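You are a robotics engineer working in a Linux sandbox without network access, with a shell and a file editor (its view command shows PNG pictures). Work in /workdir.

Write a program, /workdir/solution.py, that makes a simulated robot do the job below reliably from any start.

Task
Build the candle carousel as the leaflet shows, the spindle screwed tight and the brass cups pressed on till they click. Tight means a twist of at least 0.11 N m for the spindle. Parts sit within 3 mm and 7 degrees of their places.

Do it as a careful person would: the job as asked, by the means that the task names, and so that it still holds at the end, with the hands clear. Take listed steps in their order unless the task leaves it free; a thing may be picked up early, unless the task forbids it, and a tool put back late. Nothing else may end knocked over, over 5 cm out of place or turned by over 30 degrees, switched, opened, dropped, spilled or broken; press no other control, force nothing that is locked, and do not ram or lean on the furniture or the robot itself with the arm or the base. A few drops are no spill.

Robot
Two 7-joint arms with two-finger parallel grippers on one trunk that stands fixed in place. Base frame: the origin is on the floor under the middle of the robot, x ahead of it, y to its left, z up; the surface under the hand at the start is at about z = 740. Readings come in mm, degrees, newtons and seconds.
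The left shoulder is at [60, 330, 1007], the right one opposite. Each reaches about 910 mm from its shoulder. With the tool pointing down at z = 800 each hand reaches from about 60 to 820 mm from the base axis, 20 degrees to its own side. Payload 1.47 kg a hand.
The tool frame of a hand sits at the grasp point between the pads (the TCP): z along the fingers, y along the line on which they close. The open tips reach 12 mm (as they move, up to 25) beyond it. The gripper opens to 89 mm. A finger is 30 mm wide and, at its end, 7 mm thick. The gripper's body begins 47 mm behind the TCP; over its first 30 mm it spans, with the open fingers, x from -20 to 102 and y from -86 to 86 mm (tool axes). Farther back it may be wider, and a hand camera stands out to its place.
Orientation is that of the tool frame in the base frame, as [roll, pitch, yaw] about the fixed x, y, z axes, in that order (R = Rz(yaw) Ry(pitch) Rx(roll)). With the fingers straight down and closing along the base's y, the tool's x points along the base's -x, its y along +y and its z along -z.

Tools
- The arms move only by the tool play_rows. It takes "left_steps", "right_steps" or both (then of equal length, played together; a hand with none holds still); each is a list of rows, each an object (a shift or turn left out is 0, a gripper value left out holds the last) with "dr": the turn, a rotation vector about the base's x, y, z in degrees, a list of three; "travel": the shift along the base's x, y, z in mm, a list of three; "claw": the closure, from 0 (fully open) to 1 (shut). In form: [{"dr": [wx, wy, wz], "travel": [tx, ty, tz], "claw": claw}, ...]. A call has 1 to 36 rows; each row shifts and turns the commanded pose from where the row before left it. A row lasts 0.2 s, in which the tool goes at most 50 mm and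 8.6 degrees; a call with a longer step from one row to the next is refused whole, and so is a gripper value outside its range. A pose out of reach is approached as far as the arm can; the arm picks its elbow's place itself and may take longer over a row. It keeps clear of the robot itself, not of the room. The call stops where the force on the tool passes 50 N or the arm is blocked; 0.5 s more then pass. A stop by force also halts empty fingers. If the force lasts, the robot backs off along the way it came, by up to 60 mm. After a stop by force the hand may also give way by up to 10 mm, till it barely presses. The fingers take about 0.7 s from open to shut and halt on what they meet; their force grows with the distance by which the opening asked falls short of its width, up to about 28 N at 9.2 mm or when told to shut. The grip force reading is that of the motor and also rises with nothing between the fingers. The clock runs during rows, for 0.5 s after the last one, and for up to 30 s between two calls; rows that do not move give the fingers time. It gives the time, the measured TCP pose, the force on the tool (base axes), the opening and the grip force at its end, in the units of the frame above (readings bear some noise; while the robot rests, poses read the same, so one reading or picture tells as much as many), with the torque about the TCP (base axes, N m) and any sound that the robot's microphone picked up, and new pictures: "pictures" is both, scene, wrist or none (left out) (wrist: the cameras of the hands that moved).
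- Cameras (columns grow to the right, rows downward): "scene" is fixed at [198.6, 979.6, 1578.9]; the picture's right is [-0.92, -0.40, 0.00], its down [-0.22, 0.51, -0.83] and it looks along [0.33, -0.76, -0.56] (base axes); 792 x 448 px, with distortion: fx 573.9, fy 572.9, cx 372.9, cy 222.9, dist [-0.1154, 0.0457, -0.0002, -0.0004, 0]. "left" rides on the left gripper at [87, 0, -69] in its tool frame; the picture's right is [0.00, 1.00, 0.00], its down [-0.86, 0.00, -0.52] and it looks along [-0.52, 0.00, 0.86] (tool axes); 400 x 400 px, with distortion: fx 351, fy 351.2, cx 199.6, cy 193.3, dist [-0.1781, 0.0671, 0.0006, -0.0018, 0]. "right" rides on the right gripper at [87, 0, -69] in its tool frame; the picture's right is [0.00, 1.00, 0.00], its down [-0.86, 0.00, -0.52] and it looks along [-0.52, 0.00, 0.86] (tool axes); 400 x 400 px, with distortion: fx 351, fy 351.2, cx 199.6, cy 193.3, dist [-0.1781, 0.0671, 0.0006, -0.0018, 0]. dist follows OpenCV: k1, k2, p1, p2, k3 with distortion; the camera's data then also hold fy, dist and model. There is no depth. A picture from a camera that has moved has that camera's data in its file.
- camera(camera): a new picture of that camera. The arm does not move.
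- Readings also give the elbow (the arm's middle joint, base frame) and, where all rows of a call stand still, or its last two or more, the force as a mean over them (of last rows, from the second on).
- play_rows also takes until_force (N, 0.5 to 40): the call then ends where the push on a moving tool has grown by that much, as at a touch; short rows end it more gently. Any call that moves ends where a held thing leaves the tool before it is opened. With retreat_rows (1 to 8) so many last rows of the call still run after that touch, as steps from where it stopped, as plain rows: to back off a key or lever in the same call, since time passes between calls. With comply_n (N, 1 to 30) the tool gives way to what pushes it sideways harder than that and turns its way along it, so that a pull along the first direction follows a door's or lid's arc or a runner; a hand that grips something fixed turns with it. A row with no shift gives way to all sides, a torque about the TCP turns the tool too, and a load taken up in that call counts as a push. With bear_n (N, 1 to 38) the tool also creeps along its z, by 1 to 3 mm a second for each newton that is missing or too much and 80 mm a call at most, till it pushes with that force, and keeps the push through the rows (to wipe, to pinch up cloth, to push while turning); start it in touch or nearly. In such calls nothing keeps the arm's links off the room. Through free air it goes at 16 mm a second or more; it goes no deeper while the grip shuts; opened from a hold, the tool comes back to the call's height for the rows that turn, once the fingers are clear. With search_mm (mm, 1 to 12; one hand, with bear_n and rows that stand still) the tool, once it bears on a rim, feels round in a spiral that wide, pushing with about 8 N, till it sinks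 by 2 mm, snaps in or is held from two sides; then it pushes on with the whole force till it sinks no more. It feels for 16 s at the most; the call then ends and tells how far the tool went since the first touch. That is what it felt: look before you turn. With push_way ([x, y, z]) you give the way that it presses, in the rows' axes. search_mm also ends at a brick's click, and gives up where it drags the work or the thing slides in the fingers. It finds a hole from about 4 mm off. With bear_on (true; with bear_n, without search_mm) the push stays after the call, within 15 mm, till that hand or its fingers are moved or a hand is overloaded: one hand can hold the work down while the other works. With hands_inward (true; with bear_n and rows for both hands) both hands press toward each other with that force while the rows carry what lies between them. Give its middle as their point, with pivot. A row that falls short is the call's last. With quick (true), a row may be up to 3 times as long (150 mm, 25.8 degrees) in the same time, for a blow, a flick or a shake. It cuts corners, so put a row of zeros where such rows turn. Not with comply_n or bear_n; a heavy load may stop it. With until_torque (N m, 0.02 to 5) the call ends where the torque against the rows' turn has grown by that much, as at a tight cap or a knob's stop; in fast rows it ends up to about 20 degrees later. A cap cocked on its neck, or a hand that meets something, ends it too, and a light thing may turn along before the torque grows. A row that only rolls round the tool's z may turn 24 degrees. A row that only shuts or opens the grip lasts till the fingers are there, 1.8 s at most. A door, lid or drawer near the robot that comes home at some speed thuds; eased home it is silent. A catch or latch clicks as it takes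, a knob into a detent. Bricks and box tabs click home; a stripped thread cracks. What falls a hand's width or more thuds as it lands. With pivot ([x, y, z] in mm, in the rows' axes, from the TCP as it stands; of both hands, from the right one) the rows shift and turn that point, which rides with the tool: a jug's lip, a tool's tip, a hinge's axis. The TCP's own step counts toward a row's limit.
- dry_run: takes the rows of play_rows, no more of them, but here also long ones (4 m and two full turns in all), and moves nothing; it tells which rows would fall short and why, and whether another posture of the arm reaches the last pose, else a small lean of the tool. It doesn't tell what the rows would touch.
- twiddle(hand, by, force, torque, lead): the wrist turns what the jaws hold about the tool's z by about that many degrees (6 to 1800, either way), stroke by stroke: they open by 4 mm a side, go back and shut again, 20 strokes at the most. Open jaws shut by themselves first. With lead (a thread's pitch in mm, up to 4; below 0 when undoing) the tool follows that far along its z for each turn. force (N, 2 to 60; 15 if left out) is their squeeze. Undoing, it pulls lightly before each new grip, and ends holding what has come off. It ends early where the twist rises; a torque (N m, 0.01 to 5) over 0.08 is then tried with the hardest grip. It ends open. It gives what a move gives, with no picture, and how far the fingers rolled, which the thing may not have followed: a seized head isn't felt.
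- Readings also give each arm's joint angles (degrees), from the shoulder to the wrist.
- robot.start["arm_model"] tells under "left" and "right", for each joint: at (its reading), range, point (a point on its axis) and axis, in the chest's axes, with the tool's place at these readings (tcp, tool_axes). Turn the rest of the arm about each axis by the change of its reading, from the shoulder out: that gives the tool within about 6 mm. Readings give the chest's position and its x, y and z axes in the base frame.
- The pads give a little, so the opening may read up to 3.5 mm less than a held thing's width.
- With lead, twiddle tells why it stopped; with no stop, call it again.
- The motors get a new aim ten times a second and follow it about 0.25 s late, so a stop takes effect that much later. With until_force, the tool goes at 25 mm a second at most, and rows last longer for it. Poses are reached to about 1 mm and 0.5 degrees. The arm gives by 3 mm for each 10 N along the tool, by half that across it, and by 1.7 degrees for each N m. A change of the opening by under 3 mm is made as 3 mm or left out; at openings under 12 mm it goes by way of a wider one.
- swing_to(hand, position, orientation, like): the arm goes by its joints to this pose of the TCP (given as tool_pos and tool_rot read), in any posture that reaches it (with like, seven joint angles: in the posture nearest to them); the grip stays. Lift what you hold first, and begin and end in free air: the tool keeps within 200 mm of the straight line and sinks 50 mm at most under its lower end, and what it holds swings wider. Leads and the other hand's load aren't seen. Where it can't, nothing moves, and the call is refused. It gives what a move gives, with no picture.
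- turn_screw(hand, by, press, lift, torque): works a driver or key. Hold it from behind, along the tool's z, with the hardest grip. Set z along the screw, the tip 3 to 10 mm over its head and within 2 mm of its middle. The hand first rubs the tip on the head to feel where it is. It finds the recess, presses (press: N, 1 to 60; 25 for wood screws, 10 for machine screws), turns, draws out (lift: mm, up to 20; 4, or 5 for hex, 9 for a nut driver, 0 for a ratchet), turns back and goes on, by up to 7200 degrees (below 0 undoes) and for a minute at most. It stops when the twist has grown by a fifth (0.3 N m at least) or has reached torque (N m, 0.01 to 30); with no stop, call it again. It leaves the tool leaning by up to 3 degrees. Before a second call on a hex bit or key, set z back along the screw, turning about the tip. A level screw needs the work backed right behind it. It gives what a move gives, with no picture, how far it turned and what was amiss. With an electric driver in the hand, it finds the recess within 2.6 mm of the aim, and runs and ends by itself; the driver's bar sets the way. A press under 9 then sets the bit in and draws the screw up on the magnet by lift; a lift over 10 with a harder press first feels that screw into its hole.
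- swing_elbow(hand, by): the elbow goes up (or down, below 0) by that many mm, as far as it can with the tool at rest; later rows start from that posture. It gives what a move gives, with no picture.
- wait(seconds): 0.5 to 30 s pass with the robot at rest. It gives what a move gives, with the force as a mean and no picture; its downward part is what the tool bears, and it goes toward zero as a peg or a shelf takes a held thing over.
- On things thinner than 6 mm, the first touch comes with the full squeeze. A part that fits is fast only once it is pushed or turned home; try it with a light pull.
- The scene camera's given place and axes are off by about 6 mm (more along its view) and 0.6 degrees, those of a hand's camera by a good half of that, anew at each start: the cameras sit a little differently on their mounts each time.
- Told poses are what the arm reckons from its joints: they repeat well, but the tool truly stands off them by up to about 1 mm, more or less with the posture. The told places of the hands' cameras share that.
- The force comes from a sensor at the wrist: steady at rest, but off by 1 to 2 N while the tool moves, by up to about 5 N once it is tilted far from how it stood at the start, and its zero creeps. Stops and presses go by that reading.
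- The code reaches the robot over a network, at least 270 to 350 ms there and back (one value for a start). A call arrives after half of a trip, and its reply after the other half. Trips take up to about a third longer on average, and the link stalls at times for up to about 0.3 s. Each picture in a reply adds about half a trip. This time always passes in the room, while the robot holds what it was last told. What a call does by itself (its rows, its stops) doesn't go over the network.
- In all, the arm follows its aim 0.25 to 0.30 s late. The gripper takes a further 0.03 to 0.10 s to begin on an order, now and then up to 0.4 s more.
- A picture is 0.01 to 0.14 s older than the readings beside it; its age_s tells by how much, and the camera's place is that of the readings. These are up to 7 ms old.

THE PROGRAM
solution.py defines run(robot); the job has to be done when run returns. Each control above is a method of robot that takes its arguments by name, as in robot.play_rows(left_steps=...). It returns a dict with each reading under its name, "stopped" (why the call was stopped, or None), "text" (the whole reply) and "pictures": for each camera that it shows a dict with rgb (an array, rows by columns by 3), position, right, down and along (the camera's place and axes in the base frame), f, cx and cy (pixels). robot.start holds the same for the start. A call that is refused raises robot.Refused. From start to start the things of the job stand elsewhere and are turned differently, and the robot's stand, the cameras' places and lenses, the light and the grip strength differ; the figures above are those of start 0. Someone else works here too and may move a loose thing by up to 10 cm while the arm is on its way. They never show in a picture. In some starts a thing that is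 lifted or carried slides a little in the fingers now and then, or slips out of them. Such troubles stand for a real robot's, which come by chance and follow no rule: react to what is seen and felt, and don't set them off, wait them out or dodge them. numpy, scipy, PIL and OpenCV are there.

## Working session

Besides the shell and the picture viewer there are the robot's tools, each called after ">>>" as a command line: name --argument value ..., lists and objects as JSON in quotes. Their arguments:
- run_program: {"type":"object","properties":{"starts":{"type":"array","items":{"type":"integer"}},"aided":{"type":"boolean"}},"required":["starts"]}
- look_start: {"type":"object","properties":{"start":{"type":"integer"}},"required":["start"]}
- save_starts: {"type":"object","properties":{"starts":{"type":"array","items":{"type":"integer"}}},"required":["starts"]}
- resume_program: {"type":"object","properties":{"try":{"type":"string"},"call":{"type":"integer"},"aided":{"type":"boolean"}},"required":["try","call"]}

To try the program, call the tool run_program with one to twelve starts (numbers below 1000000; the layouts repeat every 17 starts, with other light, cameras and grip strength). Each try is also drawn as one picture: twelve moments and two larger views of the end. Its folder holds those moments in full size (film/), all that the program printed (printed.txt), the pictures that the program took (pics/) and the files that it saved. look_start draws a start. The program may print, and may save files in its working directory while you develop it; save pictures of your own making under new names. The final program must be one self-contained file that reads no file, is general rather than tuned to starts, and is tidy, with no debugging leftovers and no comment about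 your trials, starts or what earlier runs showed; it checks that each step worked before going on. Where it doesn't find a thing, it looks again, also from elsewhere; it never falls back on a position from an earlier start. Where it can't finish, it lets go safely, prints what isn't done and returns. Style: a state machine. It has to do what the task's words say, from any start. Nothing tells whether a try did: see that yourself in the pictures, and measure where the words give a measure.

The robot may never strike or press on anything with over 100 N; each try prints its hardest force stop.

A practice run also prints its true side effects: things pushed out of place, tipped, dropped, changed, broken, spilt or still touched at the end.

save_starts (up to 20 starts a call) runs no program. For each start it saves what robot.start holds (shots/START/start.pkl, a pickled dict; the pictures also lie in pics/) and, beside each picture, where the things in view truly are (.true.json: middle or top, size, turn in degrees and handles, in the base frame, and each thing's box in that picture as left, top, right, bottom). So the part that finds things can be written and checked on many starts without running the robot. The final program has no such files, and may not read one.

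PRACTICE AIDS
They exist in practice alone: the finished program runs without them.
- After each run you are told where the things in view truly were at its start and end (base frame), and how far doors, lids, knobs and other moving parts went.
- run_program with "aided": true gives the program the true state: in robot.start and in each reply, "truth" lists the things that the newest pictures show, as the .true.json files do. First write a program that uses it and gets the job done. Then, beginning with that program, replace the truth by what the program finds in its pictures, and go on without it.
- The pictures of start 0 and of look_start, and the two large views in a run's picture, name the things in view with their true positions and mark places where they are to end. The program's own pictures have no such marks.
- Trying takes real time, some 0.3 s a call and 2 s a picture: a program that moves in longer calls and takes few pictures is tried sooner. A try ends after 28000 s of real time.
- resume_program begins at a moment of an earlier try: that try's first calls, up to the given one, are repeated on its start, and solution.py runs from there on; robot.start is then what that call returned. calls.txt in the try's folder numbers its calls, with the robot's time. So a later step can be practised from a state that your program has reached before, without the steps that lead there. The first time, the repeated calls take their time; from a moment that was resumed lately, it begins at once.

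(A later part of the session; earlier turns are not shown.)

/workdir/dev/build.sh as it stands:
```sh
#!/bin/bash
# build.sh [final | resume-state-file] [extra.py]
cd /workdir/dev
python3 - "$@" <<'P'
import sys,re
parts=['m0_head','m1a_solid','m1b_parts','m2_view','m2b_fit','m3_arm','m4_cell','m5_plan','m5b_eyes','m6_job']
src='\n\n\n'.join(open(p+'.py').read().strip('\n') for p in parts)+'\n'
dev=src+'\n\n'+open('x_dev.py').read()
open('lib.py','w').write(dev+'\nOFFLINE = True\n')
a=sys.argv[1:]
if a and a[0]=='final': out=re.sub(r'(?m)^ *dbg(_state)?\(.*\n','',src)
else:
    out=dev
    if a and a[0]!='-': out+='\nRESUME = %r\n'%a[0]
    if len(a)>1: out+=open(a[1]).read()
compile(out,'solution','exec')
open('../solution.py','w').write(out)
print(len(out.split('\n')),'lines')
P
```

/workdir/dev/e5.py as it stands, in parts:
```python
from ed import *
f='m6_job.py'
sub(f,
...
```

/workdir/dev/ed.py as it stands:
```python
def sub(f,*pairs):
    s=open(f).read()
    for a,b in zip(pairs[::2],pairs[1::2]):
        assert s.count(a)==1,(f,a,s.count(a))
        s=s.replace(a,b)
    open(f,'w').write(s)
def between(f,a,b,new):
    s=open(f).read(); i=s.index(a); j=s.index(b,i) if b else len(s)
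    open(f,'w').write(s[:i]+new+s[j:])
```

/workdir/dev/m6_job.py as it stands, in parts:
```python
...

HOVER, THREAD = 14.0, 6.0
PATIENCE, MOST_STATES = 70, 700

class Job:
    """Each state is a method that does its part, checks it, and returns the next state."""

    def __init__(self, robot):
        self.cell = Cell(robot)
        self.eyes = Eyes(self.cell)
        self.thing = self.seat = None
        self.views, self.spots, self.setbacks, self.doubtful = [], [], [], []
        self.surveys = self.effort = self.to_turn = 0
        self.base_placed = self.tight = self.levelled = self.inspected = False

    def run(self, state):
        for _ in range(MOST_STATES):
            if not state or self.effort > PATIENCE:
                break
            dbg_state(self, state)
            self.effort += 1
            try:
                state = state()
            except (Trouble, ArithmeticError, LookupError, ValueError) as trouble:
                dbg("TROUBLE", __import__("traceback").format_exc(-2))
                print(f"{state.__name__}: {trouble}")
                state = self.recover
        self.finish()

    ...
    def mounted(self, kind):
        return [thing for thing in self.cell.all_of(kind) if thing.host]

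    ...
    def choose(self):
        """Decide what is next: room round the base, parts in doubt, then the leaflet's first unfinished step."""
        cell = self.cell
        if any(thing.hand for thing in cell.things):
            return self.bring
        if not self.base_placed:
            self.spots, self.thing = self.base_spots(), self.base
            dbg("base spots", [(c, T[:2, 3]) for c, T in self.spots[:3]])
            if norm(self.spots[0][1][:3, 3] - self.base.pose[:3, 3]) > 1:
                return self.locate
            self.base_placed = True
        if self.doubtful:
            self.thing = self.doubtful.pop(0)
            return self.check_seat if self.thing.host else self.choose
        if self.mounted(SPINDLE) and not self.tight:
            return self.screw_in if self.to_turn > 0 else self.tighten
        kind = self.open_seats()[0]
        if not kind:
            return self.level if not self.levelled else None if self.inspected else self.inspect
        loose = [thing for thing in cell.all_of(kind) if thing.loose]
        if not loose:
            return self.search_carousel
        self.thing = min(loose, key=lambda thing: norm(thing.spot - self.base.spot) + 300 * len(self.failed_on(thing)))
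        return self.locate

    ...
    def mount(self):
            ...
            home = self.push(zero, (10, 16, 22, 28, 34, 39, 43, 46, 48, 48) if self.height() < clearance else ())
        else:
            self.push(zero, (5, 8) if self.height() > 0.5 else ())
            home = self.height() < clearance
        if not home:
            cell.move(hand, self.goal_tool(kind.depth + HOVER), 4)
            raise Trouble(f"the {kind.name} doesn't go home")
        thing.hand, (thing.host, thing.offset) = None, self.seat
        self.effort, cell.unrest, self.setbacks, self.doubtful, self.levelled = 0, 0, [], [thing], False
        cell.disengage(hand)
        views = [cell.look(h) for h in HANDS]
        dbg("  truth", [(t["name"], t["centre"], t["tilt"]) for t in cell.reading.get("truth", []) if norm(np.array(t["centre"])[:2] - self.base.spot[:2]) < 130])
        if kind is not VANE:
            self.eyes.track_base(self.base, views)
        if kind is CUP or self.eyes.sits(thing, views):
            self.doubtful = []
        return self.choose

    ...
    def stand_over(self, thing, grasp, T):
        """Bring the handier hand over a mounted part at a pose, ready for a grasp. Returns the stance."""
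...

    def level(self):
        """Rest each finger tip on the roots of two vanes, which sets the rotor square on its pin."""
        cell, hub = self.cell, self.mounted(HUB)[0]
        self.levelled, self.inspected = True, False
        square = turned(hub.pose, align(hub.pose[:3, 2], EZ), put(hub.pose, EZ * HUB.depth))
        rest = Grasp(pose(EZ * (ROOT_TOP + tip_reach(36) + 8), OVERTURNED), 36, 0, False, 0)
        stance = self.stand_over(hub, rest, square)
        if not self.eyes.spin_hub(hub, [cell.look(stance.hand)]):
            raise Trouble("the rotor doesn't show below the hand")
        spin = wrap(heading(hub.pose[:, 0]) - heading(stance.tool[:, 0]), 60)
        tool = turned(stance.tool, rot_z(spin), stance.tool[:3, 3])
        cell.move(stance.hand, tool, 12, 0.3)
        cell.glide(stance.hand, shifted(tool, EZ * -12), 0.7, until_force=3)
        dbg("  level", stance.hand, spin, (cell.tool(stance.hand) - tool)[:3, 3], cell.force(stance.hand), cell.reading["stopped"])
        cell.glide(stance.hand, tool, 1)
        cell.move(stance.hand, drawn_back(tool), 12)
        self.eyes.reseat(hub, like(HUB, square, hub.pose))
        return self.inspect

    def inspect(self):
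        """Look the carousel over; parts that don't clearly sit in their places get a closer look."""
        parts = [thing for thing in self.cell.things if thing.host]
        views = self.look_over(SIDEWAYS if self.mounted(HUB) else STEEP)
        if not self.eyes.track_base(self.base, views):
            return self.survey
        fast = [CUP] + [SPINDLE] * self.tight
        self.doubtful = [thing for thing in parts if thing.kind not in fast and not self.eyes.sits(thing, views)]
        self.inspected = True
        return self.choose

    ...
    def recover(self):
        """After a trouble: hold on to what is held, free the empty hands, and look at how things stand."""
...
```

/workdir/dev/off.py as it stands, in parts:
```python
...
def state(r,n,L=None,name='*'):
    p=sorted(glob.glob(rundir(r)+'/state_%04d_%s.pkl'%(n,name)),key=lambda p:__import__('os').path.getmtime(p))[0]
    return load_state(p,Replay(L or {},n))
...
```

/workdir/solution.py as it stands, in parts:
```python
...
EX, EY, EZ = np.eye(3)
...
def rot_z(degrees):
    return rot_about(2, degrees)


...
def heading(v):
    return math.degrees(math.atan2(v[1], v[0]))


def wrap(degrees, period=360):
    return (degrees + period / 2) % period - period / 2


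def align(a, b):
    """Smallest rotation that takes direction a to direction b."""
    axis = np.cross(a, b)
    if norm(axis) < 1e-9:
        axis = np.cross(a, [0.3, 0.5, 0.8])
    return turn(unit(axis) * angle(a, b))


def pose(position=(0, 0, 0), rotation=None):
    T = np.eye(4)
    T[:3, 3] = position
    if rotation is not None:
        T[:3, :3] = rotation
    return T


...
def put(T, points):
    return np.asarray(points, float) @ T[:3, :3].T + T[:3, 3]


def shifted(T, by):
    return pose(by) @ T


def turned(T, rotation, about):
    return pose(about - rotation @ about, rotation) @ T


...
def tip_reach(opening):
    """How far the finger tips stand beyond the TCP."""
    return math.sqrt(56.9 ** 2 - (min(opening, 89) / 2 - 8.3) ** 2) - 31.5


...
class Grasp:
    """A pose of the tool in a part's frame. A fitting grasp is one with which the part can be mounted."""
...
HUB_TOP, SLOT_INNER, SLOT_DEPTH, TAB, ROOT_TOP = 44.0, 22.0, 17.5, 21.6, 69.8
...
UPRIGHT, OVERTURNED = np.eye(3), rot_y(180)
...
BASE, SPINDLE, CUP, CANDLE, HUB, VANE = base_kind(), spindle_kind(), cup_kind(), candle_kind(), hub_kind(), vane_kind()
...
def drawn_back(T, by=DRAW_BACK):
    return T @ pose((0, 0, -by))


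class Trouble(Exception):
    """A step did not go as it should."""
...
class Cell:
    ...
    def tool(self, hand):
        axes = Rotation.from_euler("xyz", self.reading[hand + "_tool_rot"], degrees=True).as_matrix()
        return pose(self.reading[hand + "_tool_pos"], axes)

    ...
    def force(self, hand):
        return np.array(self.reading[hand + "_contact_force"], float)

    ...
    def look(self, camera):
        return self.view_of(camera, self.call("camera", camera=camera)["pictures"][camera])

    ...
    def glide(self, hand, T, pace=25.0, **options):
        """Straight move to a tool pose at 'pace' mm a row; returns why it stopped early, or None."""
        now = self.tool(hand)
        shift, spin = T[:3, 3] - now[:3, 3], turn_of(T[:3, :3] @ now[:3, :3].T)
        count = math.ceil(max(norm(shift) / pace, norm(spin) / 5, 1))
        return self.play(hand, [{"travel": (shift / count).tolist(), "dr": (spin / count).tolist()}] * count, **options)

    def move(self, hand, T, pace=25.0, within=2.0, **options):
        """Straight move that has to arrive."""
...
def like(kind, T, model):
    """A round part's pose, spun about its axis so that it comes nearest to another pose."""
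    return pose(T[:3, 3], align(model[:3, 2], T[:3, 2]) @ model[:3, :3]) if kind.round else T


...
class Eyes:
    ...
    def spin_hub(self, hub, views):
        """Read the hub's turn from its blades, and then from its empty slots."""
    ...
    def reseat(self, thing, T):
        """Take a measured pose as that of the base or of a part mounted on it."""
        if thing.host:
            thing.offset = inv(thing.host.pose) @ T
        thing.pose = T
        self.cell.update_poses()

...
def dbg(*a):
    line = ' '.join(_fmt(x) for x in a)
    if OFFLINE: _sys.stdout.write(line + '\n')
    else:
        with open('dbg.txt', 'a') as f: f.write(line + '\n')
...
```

>>> resume_program --try "025_start103" --call 903 --aided true

```text
start 103: the program ran to its end; ended at 1887 s after 26 calls; force stops 0; side effects: none; picture: runs/026_start103/film.png
truly, at the start (base frame, mm): carousel base middle [597.0, 7.0, 756.0], turned -89.0 degrees; beeswax candle middle [610.0, 295.0, 777.0], turned -90.0 degrees; beeswax candle middle [610.0, 245.0, 777.0], turned -90.0 degrees; beeswax candle middle [610.0, 195.0, 777.0], turned -90.0 degrees; rotor hub middle [391.0, 59.0, 772.0], turned 180.0 degrees; rotor vane middle [410.0, -44.0, 750.0], turned 109.0 degrees; rotor vane middle [887.0, -256.0, 750.0], turned -89.0 degrees; rotor vane middle [695.0, -367.0, 750.0], turned 142.0 degrees; rotor vane middle [524.0, -387.0, 750.0], turned -111.0 degrees; rotor vane middle [679.0, -194.0, 749.0], turned -121.0 degrees; rotor vane middle [475.0, -169.0, 750.0], turned -151.0 degrees; candle cup middle [727.0, 34.0, 752.0], turned 139.0 degrees; candle cup middle [488.0, 154.0, 752.0], turned 100.0 degrees; candle cup middle [554.0, 226.0, 752.0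], turned -140.0 degrees; spindle middle [722.0, 177.0, 754.0], turned -50.0 degrees; wick pin middle [691.0, 441.0, 823.0], turned -90.0 degrees
truly, at the end (base frame, mm): carousel base middle [375.0, 216.0, 756.0], turned -122.0 degrees; beeswax candle middle [326.0, 190.0, 804.0], turned 39.0 degrees; beeswax candle middle [377.0, 271.0, 804.0], turned 120.0 degrees; beeswax candle middle [422.0, 186.0, 804.0], turned 55.0 degrees; rotor hub middle [375.0, 216.0, 962.0], turned -160.0 degrees; rotor vane middle [310.0, 192.0, 978.0], turned -160.0 degrees; rotor vane middle [321.0, 260.0, 977.0], turned 140.0 degrees; rotor vane middle [362.0, 148.0, 978.0], turned -100.0 degrees; rotor vane middle [439.0, 241.0, 978.0], turned 20.0 degrees; rotor vane middle [428.0, 172.0, 978.0], turned -40.0 degrees; rotor vane middle [386.0, 284.0, 977.0], turned 80.0 degrees; candle cup middle [377.0, 271.0, 774.0], turned -9.0 degrees; candle cup middle [422.0, 186.0, 774.0], turned 20.0 degrees; candle cup middle [326.0, 190.0, 774.0], turned -119.0 degrees; spindle middle [375.0, 216.0, 857.0], turned 15.0 degrees
The carousel is built.
```

```bash
cd /workdir/dev; cut -c1-420 ../runs/026_start103/dbg.txt | grep -v "host\|^vane\|^cup\|^candle"
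```

```text
== inspect call 903 t 1830 real 1325 cpu 5 vane
  seated candle 1.00 29 0.50 1077.8 [0.55 0.23 -1.01] [0.12 -0.29 0.00]
  seated candle 0.87 27 0.48 1031.3 [-0.54 0.18 -0.36] [-0.40 0.12 0.00]
  seated candle 0.96 22 0.36 855.5 [-0.27 -0.04 -1.10] [0.02 -0.09 0.00]
  seated vane 0.98 86 0.42 2015.0 [0.59 -1.43 0.54] [0.75 2.05 -2.13]
  seated vane 0.92 78 0.58 2378.1 [0.85 -0.90 0.44] [-0.45 1.99 -1.92]
  seated vane 0.93 65 0.39 1559.7 [0.42 -1.02 0.24] [0.06 1.81 -1.92]
  seated vane 0.99 92 0.49 2209.0 [1.04 -0.31 0.61] [-0.38 2.32 -1.79]
  seated vane 0.99 97 0.50 3146.3 [1.11 -0.61 0.82] [-0.27 2.46 -1.97]
  seated vane 0.95 98 0.61 3521.6 [1.13 -0.85 0.60] [-0.37 2.39 -1.64]
  seated hub 0.90 79 0.56 5682.2 [0.90 -0.54 0.49] [0.17 -0.06 0.00]
  truth ((rotor hub (374.0 216.0 962.0) 3) (rotor vane (309.0 193.0 976.0) 4) (rotor vane (321.0 261.0 974.0) 5) (rotor vane (362.0 149.0 979.0) 3) (rotor vane (438.0 241.0 979.0) 3) (rotor vane (427.0 173.0 981.0) 0) (rotor vane (385.0 285.0 976.0) 4))
== choose call 915 t 1850 real 1340 cpu 10 vane
== level call 915 t 1850 real 1340 cpu 10 vane
   call 920 play_rows stopped in row 15 (left hand): the force on the tool changed by as much as was asked; the commanded pose now lies on the row's line, as far along as the tool got ()
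  level left 19.4 [0.52 0.13 -7.37] [2.20 -1.80 1.40] stopped in row 15 (left hand): the force on the tool changed by as much as was asked; the commanded pose now lies on the row's line, as far along as the tool got
== inspect call 922 t 1870 real 1353 cpu 11 vane
  seated candle 1.00 30 0.49 1080.4 [0.56 -0.19 -0.94] [-0.19 -0.25 0.00]
  seated candle 0.90 28 0.52 1025.3 [-0.55 -0.13 -0.63] [-0.68 0.18 0.00]
  seated candle 1.00 23 0.39 867.5 [-0.33 -0.04 -0.97] [0.22 -0.14 -0.00]
  seated vane 0.98 83 0.48 1837.7 [0.52 -0.81 0.51] [0.13 2.17 -1.12]
  seated vane 0.91 75 0.67 2318.3 [1.00 -1.25 0.29] [-0.52 2.13 -1.92]
  seated vane 0.92 58 0.40 1445.8 [0.64 -1.46 0.17] [1.86 1.97 -1.96]
  seated vane 0.97 92 0.47 2224.8 [1.11 0.06 0.75] [-1.91 2.56 -1.94]
  seated vane 0.96 96 0.50 3057.5 [0.97 -0.88 0.61] [-0.26 2.55 -2.18]
  seated vane 0.96 101 0.62 3494.7 [1.26 -0.94 0.60] [-0.40 2.12 -1.89]
  seated hub 0.89 75 0.65 5799.0 [1.37 -0.80 0.62] [0.01 -0.06 0.00]
  truth ((rotor hub (375.0 216.0 962.0) 0) (rotor vane (310.0 192.0 978.0) 3) (rotor vane (321.0 260.0 977.0) 3) (rotor vane (362.0 148.0 978.0) 3) (rotor vane (439.0 241.0 978.0) 4) (rotor vane (428.0 172.0 978.0) 2) (rotor vane (386.0 284.0 977.0) 3))
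== choose call 927 t 1878 real 1362 cpu 15 vane
end real 1365
base [375.6 215.2 762.2] [0.00 0.00 1.00] 
spindle [375.6 215.2 837.2] [-0.00 0.00 1.00] mounted
hub [374.6 216.4 965.5] [-0.01 0.01 1.00] mounted
```

View /workdir/runs/026_start103/film.png

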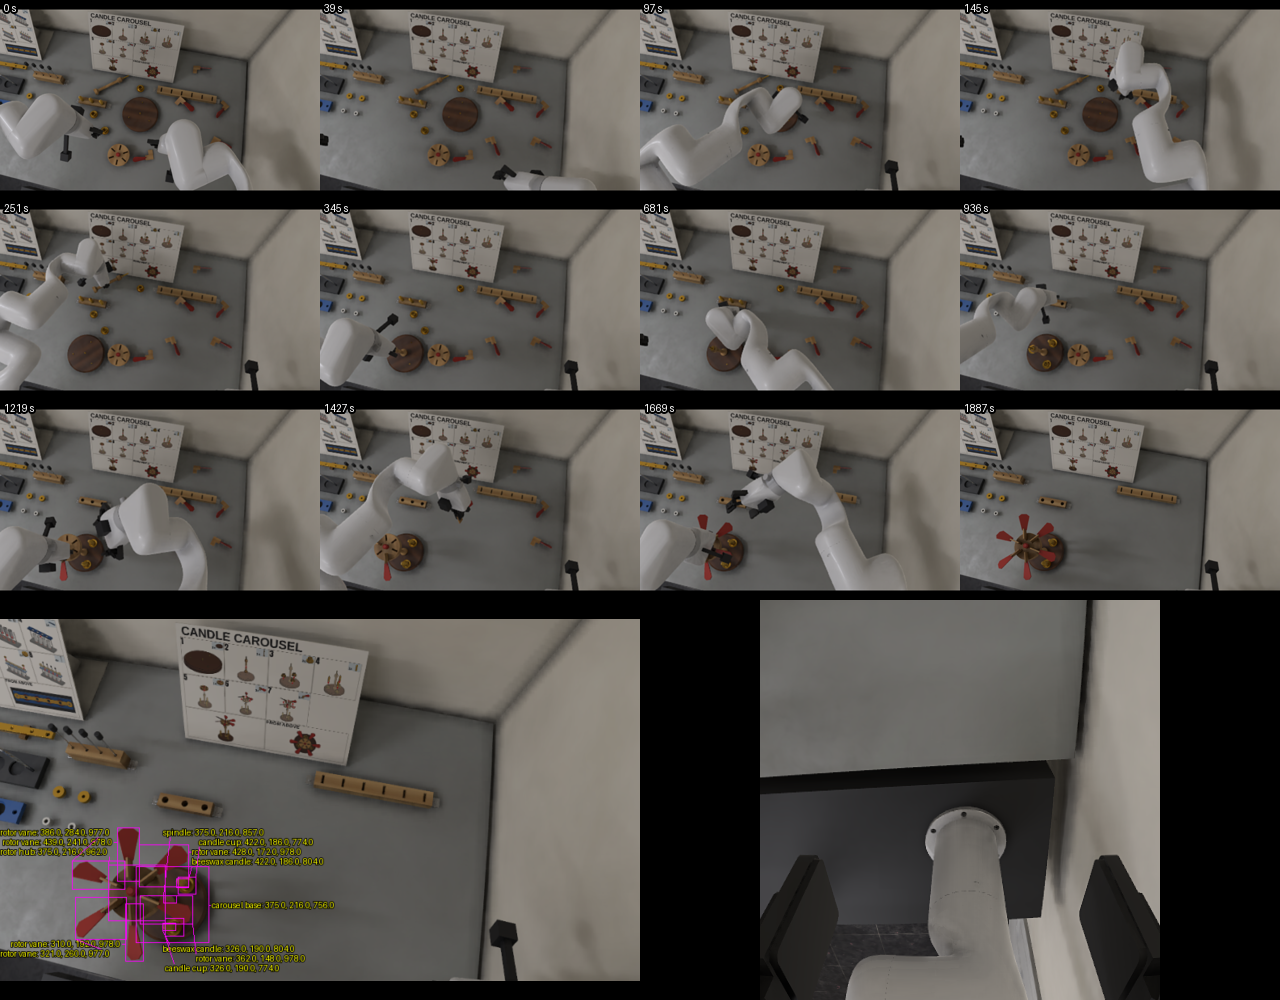

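```bash
cd /workdir/dev; cat > e6.py <<'EOF'
from ed import *
f='m6_job.py'
sub(f,
'''        self.surveys = self.effort = self.to_turn = 0
        self.base_placed = self.tight = self.levelled = self.inspected = False
''','''        self.surveys = self.effort = self.to_turn = self.tries_to_level = 0
        self.base_placed = self.tight = self.inspected = False
''',
'''        if not kind:
            return self.level if not self.levelled else None if self.inspected else self.inspect
''','''        if not kind and self.tries_to_level:
            return self.level
        if not kind:
            return None if self.inspected else self.inspect
''',
'''        self.effort, cell.unrest, self.setbacks, self.doubtful, self.levelled = 0, 0, [], [thing], False
''','''        self.effort, cell.unrest, self.setbacks, self.doubtful, self.tries_to_level = 0, 0, [], [thing], 3
''',
'''except (Trouble, ArithmeticError, LookupError, ValueError) as trouble:''','''except Exception as trouble:''',
'''    """Each state is a method that does its part, checks it, and returns the next state."""
''','''    """Each state is a method that does its part, checks it, and returns the next state.

    orient -> survey -> calibrate -> choose, and from there, always back to choose:
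      for each part: locate -> pick (or tug) -> bring (by way of hand_over or put_down) -> aim -> mount
      for the spindle: screw_in -> tighten -> inspect
      for the finished rotor: level -> inspect
      for a part in doubt: check_seat; for a missing one: search_carousel -> survey
    Whatever goes wrong in a state leads to recover. The run ends when all is built and inspected, or when
    PATIENCE states have passed with no part mounted.
    """
''')
between(f,'    def level(self):','    def inspect(self):','''    def level(self):
        """Rest each finger tip on the roots of two vanes, which sets the rotor square on its pin."""
        cell, hub = self.cell, self.mounted(HUB)[0]
        self.tries_to_level, self.inspected = self.tries_to_level - 1, False
        square = turned(hub.pose, align(hub.pose[:3, 2], EZ), put(hub.pose, EZ * HUB.depth))
        stance = self.stand_over(hub, OVER_ROOTS, square)
        hand = stance.hand
        if not self.eyes.spin_hub(hub, [cell.look(hand)]):
            raise Trouble("the rotor doesn't show below the hand")
        spin = wrap(heading(hub.pose[:, 0]) - heading(stance.tool[:, 0]), 60)
        hover = turned(stance.tool, rot_z(spin), stance.tool[:3, 3])
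        cell.move(hand, hover, 12, 0.3, until_force=8)
        touched = cell.glide(hand, shifted(hover, -EZ * (ROOT_GAP + 4)), 0.7, until_force=3)
        sunk = (hover - cell.tool(hand))[2, 3]
        dbg("  level", hand, spin, (cell.tool(hand) - hover)[:3, 3], cell.force(hand), bool(touched))
        cell.glide(hand, hover, 1)
        cell.move(hand, drawn_back(hover), 12)
        if not touched or sunk < ROOT_GAP - 3:
            raise Trouble("the finger tips don't come to rest on the rotor")
        self.eyes.reseat(hub, like(HUB, square, hub.pose))
        self.tries_to_level = 0
        return self.inspect

''')
sub(f,'''HOVER, THREAD = 14.0, 6.0
''','''HOVER, THREAD, ROOT_GAP = 14.0, 6.0, 8.0
OVER_ROOTS = Grasp(pose(EZ * (ROOT_TOP + ROOT_GAP + tip_reach(36)), OVERTURNED), 36, 0, False, 0)
''')
EOF
python3 e6.py; ./build.sh final; python3 lint.py ../solution.py; ./build.sh -
```

```text
2577 lines
2708 lines
```

>>> run_program --starts '[112,113,114,115,116,117,118,119,120,121,122,123]'

```text
start 112: the program ran to its end; ended at 1172 s after 540 calls; force stops 0; side effects: carousel spindle on the floor; picture: runs/027_start112/film.png
truly, at the start (base frame, mm): carousel base middle [574.0, -137.0, 756.0], turned 169.0 degrees; beeswax candle middle [660.0, 195.0, 777.0], turned -90.0 degrees; beeswax candle middle [660.0, 145.0, 777.0], turned -90.0 degrees; beeswax candle middle [660.0, 95.0, 777.0], turned -90.0 degrees; rotor hub middle [457.0, -336.0, 772.0], turned -172.0 degrees; rotor vane middle [748.0, -170.0, 767.0], turned -180.0 degrees; rotor vane middle [748.0, -220.0, 767.0], turned -180.0 degrees; rotor vane middle [656.0, -543.0, 750.0], turned -38.0 degrees; rotor vane middle [712.0, -295.0, 750.0], turned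 9.0 degrees; rotor vane middle [594.0, -402.0, 750.0], turned -126.0 degrees; rotor vane middle [718.0, -447.0, 750.0], turned -93.0 degrees; candle cup middle [756.0, -74.0, 752.0], turned -74.0 degrees; candle cup middle [569.0, 14.0, 752.0], turned 176.0 degrees; candle cup middle [762.0, 9.0, 752.0], turned 123.0 degrees; spindle middle [522.0, 279.0, 754.0], turned 113.0 degrees
truly, at the end (base frame, mm): carousel base middle [400.0, -15.0, 756.0], turned -171.0 degrees; beeswax candle middle [660.0, 195.0, 777.0], turned -90.0 degrees; beeswax candle middle [660.0, 145.0, 777.0], turned -90.0 degrees; beeswax candle middle [660.0, 95.0, 777.0], turned -90.0 degrees; rotor hub middle [457.0, -336.0, 772.0], turned -172.0 degrees; rotor vane middle [748.0, -170.0, 767.0], turned -180.0 degrees; rotor vane middle [748.0, -220.0, 767.0], turned -180.0 degrees; rotor vane middle [656.0, -543.0, 750.0], turned -38.0 degrees; rotor vane middle [712.0, -295.0, 750.0], turned 9.0 degrees; rotor vane middle [594.0, -402.0, 750.0], turned -126.0 degrees; rotor vane middle [718.0, -447.0, 750.0], turned -93.0 degrees; candle cup middle [756.0, -74.0, 752.0], turned -74.0 degrees; candle cup middle [569.0, 14.0, 752.0], turned 176.0 degrees; candle cup middle [762.0, 9.0, 752.0], turned 123.0 degrees
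bring: the spindle has slipped out of the fingers
hand_over: the spindle has slipped out of the fingers
Not done: 3 candle(s) not mounted, 1 hub(s) not mounted, 6 vane(s) not mounted, 1 spindle(s) not mounted, 3 cup(s) not mounted, spindle not tight

start 113: the program ran to its end; ended at 2009 s after 996 calls; force stops 0; side effects: none; picture: runs/027_start113/film.png
truly, at the start (base frame, mm): carousel base middle [574.0, -35.0, 756.0], turned 0.0 degrees; beeswax candle middle [610.0, 245.0, 777.0], turned -90.0 degrees; beeswax candle middle [610.0, 195.0, 777.0], turned -90.0 degrees; beeswax candle middle [610.0, 145.0, 777.0], turned -90.0 degrees; rotor hub middle [526.0, -361.0, 772.0], turned 135.0 degrees; rotor vane middle [454.0, -205.0, 750.0], turned -153.0 degrees; rotor vane middle [698.0, -170.0, 767.0], turned -180.0 degrees; rotor vane middle [715.0, -230.0, 758.0], turned -23.0 degrees; rotor vane middle [694.0, -400.0, 750.0], turned 58.0 degrees; rotor vane middle [698.0, -320.0, 767.0], turned -180.0 degrees; rotor vane middle [592.0, -226.0, 750.0], turned 16.0 degrees; candle cup middle [721.0, 126.0, 752.0], turned -105.0 degrees; candle cup middle [382.0, 36.0, 752.0], turned 71.0 degrees; candle cup middle [687.0, 305.0, 752.0], turned 136.0 degrees; spindle middle [544.0, 251.0, 754.0], turned -86.0 degrees; wick pin middle [691.0, 391.0, 823.0], turned -90.0 degrees
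truly, at the end (base frame, mm): carousel base middle [512.0, 37.0, 756.0], turned 177.0 degrees; beeswax candle middle [561.0, 63.0, 804.0], turned -166.0 degrees; beeswax candle middle [509.0, -18.0, 804.0], turned -9.0 degrees; beeswax candle middle [466.0, 67.0, 804.0], turned -113.0 degrees; rotor hub middle [512.0, 37.0, 962.0], turned -175.0 degrees; rotor vane middle [580.0, 44.0, 978.0], turned 5.0 degrees; rotor vane middle [472.0, 93.0, 978.0], turned 126.0 degrees; rotor vane middle [540.0, 100.0, 978.0], turned 65.0 degrees; rotor vane middle [552.0, -19.0, 978.0], turned -54.0 degrees; rotor vane middle [443.0, 31.0, 978.0], turned -175.0 degrees; rotor vane middle [483.0, -25.0, 978.0], turned -114.0 degrees; candle cup middle [466.0, 67.0, 774.0], turned -122.0 degrees; candle cup middle [510.0, -18.0, 774.0], turned -9.0 degrees; candle cup middle [561.0, 62.0, 774.0], turned -58.0 degrees; spindle middle [512.0, 37.0, 857.0], turned -77.0 degrees
pick: the right hand shut to 0 mm on a width of 18 mm
The carousel is built.

start 114: the program ran to its end; ended at 1919 s after 948 calls; force stops 0; side effects: none; picture: runs/027_start114/film.png
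truly, at the start (base frame, mm): carousel base middle [527.0, 6.0, 756.0], turned -171.0 degrees; beeswax candle middle [660.0, 245.0, 777.0], turned -90.0 degrees; beeswax candle middle [660.0, 195.0, 777.0], turned -90.0 degrees; beeswax candle middle [660.0, 145.0, 777.0], turned -90.0 degrees; rotor hub middle [529.0, -182.0, 772.0], turned 17.0 degrees; rotor vane middle [671.0, -82.0, 750.0], turned -120.0 degrees; rotor vane middle [748.0, -170.0, 767.0], turned -180.0 degrees; rotor vane middle [748.0, -220.0, 767.0], turned -180.0 degrees; rotor vane middle [787.0, -323.0, 760.0], turned 15.0 degrees; rotor vane middle [652.0, -268.0, 750.0], turned 144.0 degrees; rotor vane middle [592.0, -396.0, 750.0], turned -105.0 degrees; candle cup middle [750.0, 99.0, 752.0], turned 154.0 degrees; candle cup middle [564.0, 266.0, 752.0], turned -131.0 degrees; candle cup middle [680.0, 49.0, 752.0], turned -94.0 degrees; spindle middle [759.0, -34.0, 754.0], turned 156.0 degrees; wick pin middle [741.0, 391.0, 823.0], turned -90.0 degrees
truly, at the end (base frame, mm): carousel base middle [414.0, 49.0, 756.0], turned -58.0 degrees; beeswax candle middle [366.0, 75.0, 804.0], turned -141.0 degrees; beeswax candle middle [462.0, 78.0, 804.0], turned 73.0 degrees; beeswax candle middle [416.0, -6.0, 804.0], turned -37.0 degrees; rotor hub middle [414.0, 49.0, 962.0], turned -16.0 degrees; rotor vane middle [431.0, -18.0, 978.0], turned -76.0 degrees; rotor vane middle [464.0, 97.0, 978.0], turned 44.0 degrees; rotor vane middle [398.0, 116.0, 978.0], turned 104.0 degrees; rotor vane middle [481.0, 30.0, 978.0], turned -16.0 degrees; rotor vane middle [348.0, 68.0, 978.0], turned 164.0 degrees; rotor vane middle [365.0, 1.0, 978.0], turned -136.0 degrees; candle cup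 middle [461.0, 79.0, 774.0], turned -8.0 degrees; candle cup middle [366.0, 75.0, 774.0], turned -126.0 degrees; candle cup middle [416.0, -6.0, 774.0], turned -22.0 degrees; spindle middle [414.0, 49.0, 857.0], turned 149.0 degrees
bring: the hub has slipped out of the fingers
bring: the hub has slipped out of the fingers
The carousel is built.

start 115: the program ran to its end; ended at 1949 s after 974 calls; force stops 0; side effects: none; picture: runs/027_start115/film.png
truly, at the start (base frame, mm): carousel base middle [601.0, -28.0, 756.0], turned -86.0 degrees; beeswax candle middle [610.0, 245.0, 777.0], turned -90.0 degrees; beeswax candle middle [610.0, 195.0, 777.0], turned -90.0 degrees; beeswax candle middle [610.0, 145.0, 777.0], turned -90.0 degrees; rotor hub middle [435.0, -236.0, 772.0], turned 79.0 degrees; rotor vane middle [593.0, -194.0, 750.0], turned 64.0 degrees; rotor vane middle [677.0, -290.0, 750.0], turned -96.0 degrees; rotor vane middle [735.0, 13.0, 750.0], turned -136.0 degrees; rotor vane middle [848.0, -307.0, 750.0], turned -44.0 degrees; rotor vane middle [676.0, -420.0, 750.0], turned 44.0 degrees; rotor vane middle [452.0, -351.0, 750.0], turned 49.0 degrees; candle cup middle [470.0, 89.0, 752.0], turned -174.0 degrees; candle cup middle [668.0, 114.0, 752.0], turned -116.0 degrees; candle cup middle [511.0, 171.0, 752.0], turned 175.0 degrees; spindle middle [681.0, 254.0, 754.0], turned -111.0 degrees; wick pin middle [691.0, 391.0, 823.0], turned -90.0 degrees
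truly, at the end (base frame, mm): carousel base middle [392.0, -43.0, 756.0], turned -88.0 degrees; beeswax candle middle [446.0, -41.0, 804.0], turned 159.0 degrees; beeswax candle middle [362.0, 3.0, 804.0], turned 176.0 degrees; beeswax candle middle [366.0, -92.0, 804.0], turned -80.0 degrees; rotor hub middle [392.0, -44.0, 962.0], turned 82.0 degrees; rotor vane middle [383.0, -112.0, 978.0], turned -97.0 degrees; rotor vane middle [446.0, -86.0, 978.0], turned -37.0 degrees; rotor vane middle [456.0, -18.0, 978.0], turned 22.0 degrees; rotor vane middle [401.0, 25.0, 978.0], turned 83.0 degrees; rotor vane middle [328.0, -70.0, 978.0], turned -158.0 degrees; rotor vane middle [337.0, -2.0, 978.0], turned 142.0 degrees; candle cup middle [362.0, 3.0, 774.0], turned 177.0 degrees; candle cup middle [447.0, -41.0, 774.0], turned 95.0 degrees; candle cup middle [366.0, -92.0, 774.0], turned 152.0 degrees; spindle middle [392.0, -43.0, 857.0], turned 92.0 degrees
hand_over: swing_to was refused: it found no way there; nothing moved
The carousel is built.

start 116: the program ran to its end; ended at 1988 s after 979 calls; force stops 1, the hardest at 50 N; side effects: none; picture: runs/027_start116/film.png
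truly, at the start (base frame, mm): carousel base middle [648.0, -83.0, 756.0], turned 14.0 degrees; beeswax candle middle [610.0, 195.0, 777.0], turned -90.0 degrees; beeswax candle middle [610.0, 145.0, 777.0], turned -90.0 degrees; beeswax candle middle [610.0, 95.0, 777.0], turned -90.0 degrees; rotor hub middle [417.0, -190.0, 772.0], turned -116.0 degrees; rotor vane middle [611.0, -248.0, 750.0], turned 54.0 degrees; rotor vane middle [484.0, -327.0, 750.0], turned -144.0 degrees; rotor vane middle [799.0, -368.0, 750.0], turned -104.0 degrees; rotor vane middle [737.0, -526.0, 750.0], turned -62.0 degrees; rotor vane middle [697.0, -290.0, 750.0], turned 75.0 degrees; rotor vane middle [698.0, -420.0, 767.0], turned -180.0 degrees; candle cup middle [674.0, 160.0, 752.0], turned 161.0 degrees; candle cup middle [530.0, 278.0, 752.0], turned 11.0 degrees; candle cup middle [486.0, 53.0, 752.0], turned -176.0 degrees; spindle middle [682.0, 70.0, 754.0], turned 33.0 degrees; wick pin middle [691.0, 341.0, 823.0], turned -90.0 degrees
truly, at the end (base frame, mm): carousel base middle [381.0, 135.0, 756.0], turned 72.0 degrees; beeswax candle middle [328.0, 152.0, 804.0], turned 146.0 degrees; beeswax candle middle [393.0, 81.0, 804.0], turned 12.0 degrees; beeswax candle middle [422.0, 172.0, 804.0], turned 118.0 degrees; rotor hub middle [381.0, 135.0, 962.0], turned -117.0 degrees; rotor vane middle [413.0, 196.0, 978.0], turned 63.0 degrees; rotor vane middle [418.0, 76.0, 978.0], turned -57.0 degrees; rotor vane middle [350.0, 73.0, 978.0], turned -117.0 degrees; rotor vane middle [344.0, 193.0, 978.0], turned 123.0 degrees; rotor vane middle [450.0, 138.0, 978.0], turned 3.0 degrees; rotor vane middle [312.0, 131.0, 978.0], turned -177.0 degrees; candle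 cup middle [329.0, 152.0, 774.0], turned 105.0 degrees; candle cup middle [422.0, 172.0, 774.0], turned 167.0 degrees; candle cup middle [393.0, 81.0, 774.0], turned -135.0 degrees; spindle middle [381.0, 135.0, 857.0], turned -137.0 degrees
hand_over: the vane doesn't show in the right hand
recover: the vane has slipped out of the fingers
The carousel is built.

start 117: the program ran to its end; ended at 1896 s after 934 calls; force stops 0; side effects: none; picture: runs/027_start117/film.png
truly, at the start (base frame, mm): carousel base middle [604.0, 60.0, 756.0], turned -94.0 degrees; beeswax candle middle [610.0, 295.0, 777.0], turned -90.0 degrees; beeswax candle middle [610.0, 245.0, 777.0], turned -90.0 degrees; beeswax candle middle [610.0, 195.0, 777.0], turned -90.0 degrees; rotor hub middle [421.0, -77.0, 772.0], turned 84.0 degrees; rotor vane middle [690.0, -140.0, 749.0], turned -100.0 degrees; rotor vane middle [564.0, -166.0, 750.0], turned 64.0 degrees; rotor vane middle [847.0, -223.0, 750.0], turned -25.0 degrees; rotor vane middle [463.0, -189.0, 750.0], turned 155.0 degrees; rotor vane middle [684.0, -270.0, 750.0], turned 55.0 degrees; candle cup middle [554.0, 391.0, 752.0], turned -55.0 degrees; candle cup middle [540.0, 290.0, 752.0], turned 129.0 degrees; candle cup middle [449.0, 328.0, 752.0], turned 110.0 degrees; spindle middle [697.0, 324.0, 754.0], turned -119.0 degrees; wick pin middle [691.0, 441.0, 823.0], turned -90.0 degrees; wick pin middle [691.0, 480.0, 823.0], turned -90.0 degrees
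truly, at the end (base frame, mm): carousel base middle [400.0, 122.0, 756.0], turned 7.0 degrees; beeswax candle middle [393.0, 177.0, 804.0], turned 153.0 degrees; beeswax candle middle [356.0, 89.0, 804.0], turned -25.0 degrees; beeswax candle middle [451.0, 101.0, 804.0], turned 7.0 degrees; rotor hub middle [401.0, 123.0, 962.0], turned 97.0 degrees; rotor vane middle [346.0, 81.0, 979.0], turned -143.0 degrees; rotor vane middle [464.0, 97.0, 977.0], turned -23.0 degrees; rotor vane middle [409.0, 55.0, 978.0], turned -83.0 degrees; rotor vane middle [337.0, 150.0, 978.0], turned 157.0 degrees; rotor vane middle [392.0, 192.0, 977.0], turned 97.0 degrees; rotor vane middle [455.0, 165.0, 977.0], turned 37.0 degrees; candle cup middle [393.0, 177.0, 774.0], turned 101.0 degrees; candle cup middle [356.0, 89.0, 774.0], turned 144.0 degrees; candle cup middle [451.0, 101.0, 774.0], turned 49.0 degrees; spindle middle [400.0, 122.0, 857.0], turned -20.0 degrees
The carousel is built.

start 118: the program ran to its end; ended at 1731 s after 854 calls; force stops 0; side effects: none; picture: runs/027_start118/film.png
truly, at the start (base frame, mm): carousel base middle [655.0, 37.0, 756.0], turned -87.0 degrees; beeswax candle middle [660.0, 295.0, 777.0], turned -90.0 degrees; beeswax candle middle [660.0, 245.0, 777.0], turned -90.0 degrees; beeswax candle middle [660.0, 195.0, 777.0], turned -90.0 degrees; rotor hub middle [566.0, -208.0, 772.0], turned -173.0 degrees; rotor vane middle [748.0, -70.0, 767.0], turned -180.0 degrees; rotor vane middle [775.0, 217.0, 750.0], turned -46.0 degrees; rotor vane middle [737.0, -183.0, 764.0], turned 1.0 degrees; rotor vane middle [843.0, -306.0, 750.0], turned -111.0 degrees; rotor vane middle [748.0, -270.0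, 767.0], turned -180.0 degrees; rotor vane middle [748.0, -320.0, 767.0], turned -180.0 degrees; candle cup middle [798.0, 32.0, 752.0], turned -87.0 degrees; candle cup middle [522.0, 120.0, 752.0], turned 74.0 degrees; candle cup middle [399.0, 134.0, 752.0], turned -59.0 degrees; spindle middle [615.0, 256.0, 754.0], turned 75.0 degrees; spacer middle [550.0, 505.0, 750.0], turned -90.0 degrees
truly, at the end (base frame, mm): carousel base middle [404.0, -29.0, 756.0], turned 170.0 degrees; beeswax candle middle [361.0, 6.0, 804.0], turned -168.0 degrees; beeswax candle middle [456.0, -10.0, 804.0], turned 114.0 degrees; beeswax candle middle [394.0, -84.0, 804.0], turned -65.0 degrees; rotor hub middle [404.0, -28.0, 962.0], turned -161.0 degrees; rotor vane middle [469.0, -6.0, 977.0], turned 19.0 degrees; rotor vane middle [456.0, -74.0, 978.0], turned -41.0 degrees; rotor vane middle [390.0, -96.0, 979.0], turned -102.0 degrees; rotor vane middle [418.0, 39.0, 977.0], turned 79.0 degrees; rotor vane middle [352.0, 18.0, 977.0], turned 139.0 degrees; rotor vane middle [339.0, -50.0, 978.0], turned -161.0 degrees; candle cup middle [394.0, -83.0, 774.0], turned 43.0 degrees; candle cup middle [362.0, 6.0, 774.0], turned 43.0 degrees; candle cup middle [455.0, -10.0, 774.0], turned -18.0 degrees; spindle middle [404.0, -29.0, 857.0], turned 57.0 degrees
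The carousel is built.

start 119: the program ran to its end; ended at 1849 s after 898 calls; force stops 0; side effects: none; picture: runs/027_start119/film.png
truly, at the start (base frame, mm): carousel base middle [587.0, 17.0, 756.0], turned -89.0 degrees; beeswax candle middle [610.0, 295.0, 777.0], turned -90.0 degrees; beeswax candle middle [610.0, 245.0, 777.0], turned -90.0 degrees; beeswax candle middle [610.0, 195.0, 777.0], turned -90.0 degrees; rotor hub middle [476.0, -269.0, 772.0], turned -162.0 degrees; rotor vane middle [412.0, 49.0, 750.0], turned 97.0 degrees; rotor vane middle [418.0, -67.0, 750.0], turned 106.0 degrees; rotor vane middle [591.0, -140.0, 750.0], turned -179.0 degrees; rotor vane middle [576.0, -381.0, 750.0], turned 108.0 degrees; rotor vane middle [783.0, -262.0, 763.0], turned -164.0 degrees; rotor vane middle [698.0, -320.0, 767.0], turned -180.0 degrees; candle cup middle [498.0, -165.0, 752.0], turned -30.0 degrees; candle cup middle [659.0, 269.0, 752.0], turned -128.0 degrees; candle cup middle [729.0, 274.0, 752.0], turned 19.0 degrees; spindle middle [704.0, 254.0, 754.0], turned 98.0 degrees; wick pin middle [691.0, 441.0, 823.0], turned -90.0 degrees
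truly, at the end (base frame, mm): carousel base middle [366.0, 206.0, 756.0], turned 147.0 degrees; beeswax candle middle [335.0, 160.0, 804.0], turned -5.0 degrees; beeswax candle middle [341.0, 256.0, 804.0], turned -166.0 degrees; beeswax candle middle [421.0, 203.0, 804.0], turned 162.0 degrees; rotor hub middle [366.0, 206.0, 962.0], turned -108.0 degrees; rotor vane middle [345.0, 140.0, 977.0], turned -108.0 degrees; rotor vane middle [434.0, 219.0, 977.0], turned 12.0 degrees; rotor vane middle [321.0, 257.0, 979.0], turned 132.0 degrees; rotor vane middle [412.0, 154.0, 976.0], turned -48.0 degrees; rotor vane middle [389.0, 271.0, 978.0], turned 72.0 degrees; rotor vane middle [299.0, 191.0, 979.0], turned -168.0 degrees; candle cup middle [336.0, 160.0, 774.0], turned -158.0 degrees; candle cup middle [421.0, 203.0, 774.0], turned -142.0 degrees; candle cup middle [341.0, 255.0, 774.0], turned -66.0 degrees; spindle middle [366.0, 206.0, 857.0], turned -107.0 degrees
pick: the left hand met something on its way in
The carousel is built.

start 120: the program ran to its end; ended at 1943 s after 922 calls; force stops 0; side effects: none; picture: runs/027_start120/film.png
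truly, at the start (base frame, mm): carousel base middle [597.0, 7.0, 756.0], turned -89.0 degrees; beeswax candle middle [610.0, 295.0, 777.0], turned -90.0 degrees; beeswax candle middle [610.0, 245.0, 777.0], turned -90.0 degrees; beeswax candle middle [610.0, 195.0, 777.0], turned -90.0 degrees; rotor hub middle [391.0, 59.0, 772.0], turned 180.0 degrees; rotor vane middle [410.0, -44.0, 750.0], turned 109.0 degrees; rotor vane middle [887.0, -256.0, 750.0], turned -89.0 degrees; rotor vane middle [524.0, -387.0, 750.0], turned -111.0 degrees; rotor vane middle [679.0, -194.0, 749.0], turned -121.0 degrees; rotor vane middle [475.0, -169.0, 750.0], turned -151.0 degrees; candle cup middle [727.0, 33.0, 752.0], turned 139.0 degrees; candle cup middle [488.0, 154.0, 752.0], turned 100.0 degrees; candle cup middle [554.0, 226.0, 752.0], turned -140.0 degrees; spindle middle [722.0, 177.0, 754.0], turned -50.0 degrees; wick pin middle [691.0, 441.0, 823.0], turned -90.0 degrees; wick pin middle [691.0, 480.0, 823.0], turned -90.0 degrees
truly, at the end (base frame, mm): carousel base middle [376.0, 215.0, 756.0], turned 27.0 degrees; beeswax candle middle [351.0, 264.0, 804.0], turned 108.0 degrees; beeswax candle middle [346.0, 169.0, 804.0], turned -12.0 degrees; beeswax candle middle [431.0, 212.0, 804.0], turned 173.0 degrees; rotor hub middle [376.0, 215.0, 962.0], turned -155.0 degrees; rotor vane middle [370.0, 146.0, 978.0], turned -95.0 degrees; rotor vane middle [382.0, 284.0, 978.0], turned 85.0 degrees; rotor vane middle [433.0, 175.0, 978.0], turned -35.0 degrees; rotor vane middle [314.0, 185.0, 978.0], turned -155.0 degrees; rotor vane middle [320.0, 255.0, 978.0], turned 145.0 degrees; rotor vane middle [439.0, 244.0, 978.0], turned 25.0 degrees; candle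 cup middle [351.0, 264.0, 774.0], turned 50.0 degrees; candle cup middle [431.0, 213.0, 774.0], turned 96.0 degrees; candle cup middle [346.0, 169.0, 774.0], turned 13.0 degrees; spindle middle [376.0, 215.0, 857.0], turned 90.0 degrees
The carousel is built.

start 121: the program ran to its end; ended at 1782 s after 878 calls; force stops 0; side effects: none; picture: runs/027_start121/film.png
truly, at the start (base frame, mm): carousel base middle [623.0, -38.0, 756.0], turned -91.0 degrees; beeswax candle middle [660.0, 195.0, 777.0], turned -90.0 degrees; beeswax candle middle [660.0, 145.0, 777.0], turned -90.0 degrees; beeswax candle middle [660.0, 95.0, 777.0], turned -90.0 degrees; rotor hub middle [607.0, -302.0, 772.0], turned 164.0 degrees; rotor vane middle [748.0, -170.0, 767.0], turned -180.0 degrees; rotor vane middle [508.0, -138.0, 750.0], turned 61.0 degrees; rotor vane middle [731.0, -293.0, 750.0], turned 84.0 degrees; rotor vane middle [885.0, -340.0, 750.0], turned 3.0 degrees; rotor vane middle [597.0, -443.0, 750.0], turned 178.0 degrees; rotor vane middle [738.0, -426.0, 750.0], turned 59.0 degrees; candle cup middle [727.0, 130.0, 752.0], turned 141.0 degrees; candle cup middle [485.0, 199.0, 752.0], turned 13.0 degrees; candle cup middle [485.0, 81.0, 752.0], turned 34.0 degrees; spindle middle [769.0, -92.0, 754.0], turned -106.0 degrees; wick pin middle [741.0, 341.0, 823.0], turned -90.0 degrees
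truly, at the end (base frame, mm): carousel base middle [368.0, 96.0, 756.0], turned 134.0 degrees; beeswax candle middle [355.0, 149.0, 804.0], turned 149.0 degrees; beeswax candle middle [329.0, 58.0, 804.0], turned -12.0 degrees; beeswax candle middle [422.0, 81.0, 804.0], turned 147.0 degrees; rotor hub middle [368.0, 96.0, 962.0], turned -162.0 degrees; rotor vane middle [420.0, 50.0, 978.0], turned -42.0 degrees; rotor vane middle [383.0, 163.0, 978.0], turned 78.0 degrees; rotor vane middle [303.0, 75.0, 978.0], turned -162.0 degrees; rotor vane middle [354.0, 28.0, 978.0], turned -102.0 degrees; rotor vane middle [434.0, 117.0, 978.0], turned 18.0 degrees; rotor vane middle [317.0, 141.0, 978.0], turned 138.0 degrees; candle cup middle [355.0, 149.0, 774.0], turned 76.0 degrees; candle cup middle [329.0, 58.0, 774.0], turned -97.0 degrees; candle cup middle [421.0, 81.0, 774.0], turned 32.0 degrees; spindle middle [368.0, 96.0, 857.0], turned 133.0 degrees
The carousel is built.

start 122: the program ran to its end; ended at 1940 s after 954 calls; force stops 0; side effects: none; picture: runs/027_start122/film.png
truly, at the start (base frame, mm): carousel base middle [596.0, 54.0, 756.0], turned -84.0 degrees; beeswax candle middle [610.0, 295.0, 777.0], turned -90.0 degrees; beeswax candle middle [610.0, 245.0, 777.0], turned -90.0 degrees; beeswax candle middle [610.0, 195.0, 777.0], turned -90.0 degrees; rotor hub middle [507.0, -150.0, 772.0], turned 42.0 degrees; rotor vane middle [767.0, -51.0, 750.0], turned -92.0 degrees; rotor vane middle [696.0, 248.0, 750.0], turned 63.0 degrees; rotor vane middle [632.0, -138.0, 750.0], turned -147.0 degrees; rotor vane middle [680.0, -270.0, 750.0], turned 52.0 degrees; rotor vane middle [591.0, -302.0, 750.0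], turned -45.0 degrees; rotor vane middle [858.0, -365.0, 750.0], turned 16.0 degrees; candle cup middle [731.0, 362.0, 752.0], turned 55.0 degrees; candle cup middle [503.0, 221.0, 752.0], turned -152.0 degrees; candle cup middle [575.0, 409.0, 752.0], turned -101.0 degrees; spindle middle [359.0, 178.0, 754.0], turned 21.0 degrees; wick pin middle [691.0, 441.0, 823.0], turned -90.0 degrees
truly, at the end (base frame, mm): carousel base middle [402.0, 41.0, 756.0], turned 38.0 degrees; beeswax candle middle [368.0, 84.0, 804.0], turned -174.0 degrees; beeswax candle middle [457.0, 48.0, 804.0], turned 43.0 degrees; beeswax candle middle [381.0, -11.0, 804.0], turned -53.0 degrees; rotor hub middle [402.0, 40.0, 962.0], turned 67.0 degrees; rotor vane middle [360.0, 95.0, 978.0], turned 127.0 degrees; rotor vane middle [471.0, 48.0, 978.0], turned 7.0 degrees; rotor vane middle [375.0, -23.0, 978.0], turned -113.0 degrees; rotor vane middle [444.0, -15.0, 978.0], turned -53.0 degrees; rotor vane middle [334.0, 32.0, 978.0], turned -173.0 degrees; rotor vane middle [429.0, 104.0, 978.0], turned 67.0 degrees; candle cup middle [368.0, 84.0, 774.0], turned -77.0 degrees; candle cup middle [457.0, 48.0, 774.0], turned 133.0 degrees; candle cup middle [382.0, -11.0, 774.0], turned -87.0 degrees; spindle middle [402.0, 41.0, 857.0], turned -99.0 degrees
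pick: the left hand met something on its way in
The carousel is built.

start 123: the program ran to its end; ended at 2501 s after 1135 calls; force stops 0; side effects: none; picture: runs/027_start123/film.png
truly, at the start (base frame, mm): carousel base middle [474.0, 55.0, 756.0], turned -179.0 degrees; beeswax candle middle [610.0, 295.0, 777.0], turned -90.0 degrees; beeswax candle middle [610.0, 245.0, 777.0], turned -90.0 degrees; beeswax candle middle [610.0, 195.0, 777.0], turned -90.0 degrees; rotor hub middle [398.0, -203.0, 772.0], turned -104.0 degrees; rotor vane middle [497.0, -108.0, 750.0], turned -145.0 degrees; rotor vane middle [702.0, -42.0, 750.0], turned 18.0 degrees; rotor vane middle [548.0, -209.0, 750.0], turned -5.0 degrees; rotor vane middle [586.0, -356.0, 750.0], turned 112.0 degrees; rotor vane middle [679.0, -288.0, 750.0], turned 54.0 degrees; rotor vane middle [816.0, -217.0, 750.0], turned -106.0 degrees; candle cup middle [539.0, 415.0, 752.0], turned -125.0 degrees; candle cup middle [647.0, 92.0, 752.0], turned 108.0 degrees; candle cup middle [787.0, 353.0, 752.0], turned -54.0 degrees; spindle middle [711.0, 226.0, 754.0], turned 58.0 degrees; wick pin middle [691.0, 441.0, 823.0], turned -90.0 degrees
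truly, at the end (base frame, mm): carousel base middle [398.0, 119.0, 756.0], turned -37.0 degrees; beeswax candle middle [343.0, 125.0, 804.0], turned -78.0 degrees; beeswax candle middle [420.0, 69.0, 804.0], turned -36.0 degrees; beeswax candle middle [431.0, 164.0, 804.0], turned 108.0 degrees; rotor hub middle [398.0, 119.0, 962.0], turned -106.0 degrees; rotor vane middle [465.0, 137.0, 978.0], turned 14.0 degrees; rotor vane middle [350.0, 169.0, 978.0], turned 134.0 degrees; rotor vane middle [380.0, 53.0, 978.0], turned -106.0 degrees; rotor vane middle [447.0, 70.0, 978.0], turned -46.0 degrees; rotor vane middle [417.0, 186.0, 978.0], turned 74.0 degrees; rotor vane middle [331.0, 103.0, 978.0], turned -166.0 degrees; candle cup middle [344.0, 126.0, 774.0], turned -30.0 degrees; candle cup middle [420.0, 69.0, 774.0], turned -156.0 degrees; candle cup middle [431.0, 163.0, 774.0], turned 177.0 degrees; spindle middle [398.0, 119.0, 857.0], turned 176.0 degrees
bring: the cup has slipped out of the fingers
tug: there is no getting at a vane as it lies
tug: there is no getting at a vane as it lies
tug: there is no getting at a vane as it lies
tug: there is no getting at a vane as it lies
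tug: there is no getting at a vane as it lies
tug: there is no getting at a vane as it lies
tug: there is no getting at a vane as it lies
tug: there is no getting at a vane as it lies
The carousel is built.
```

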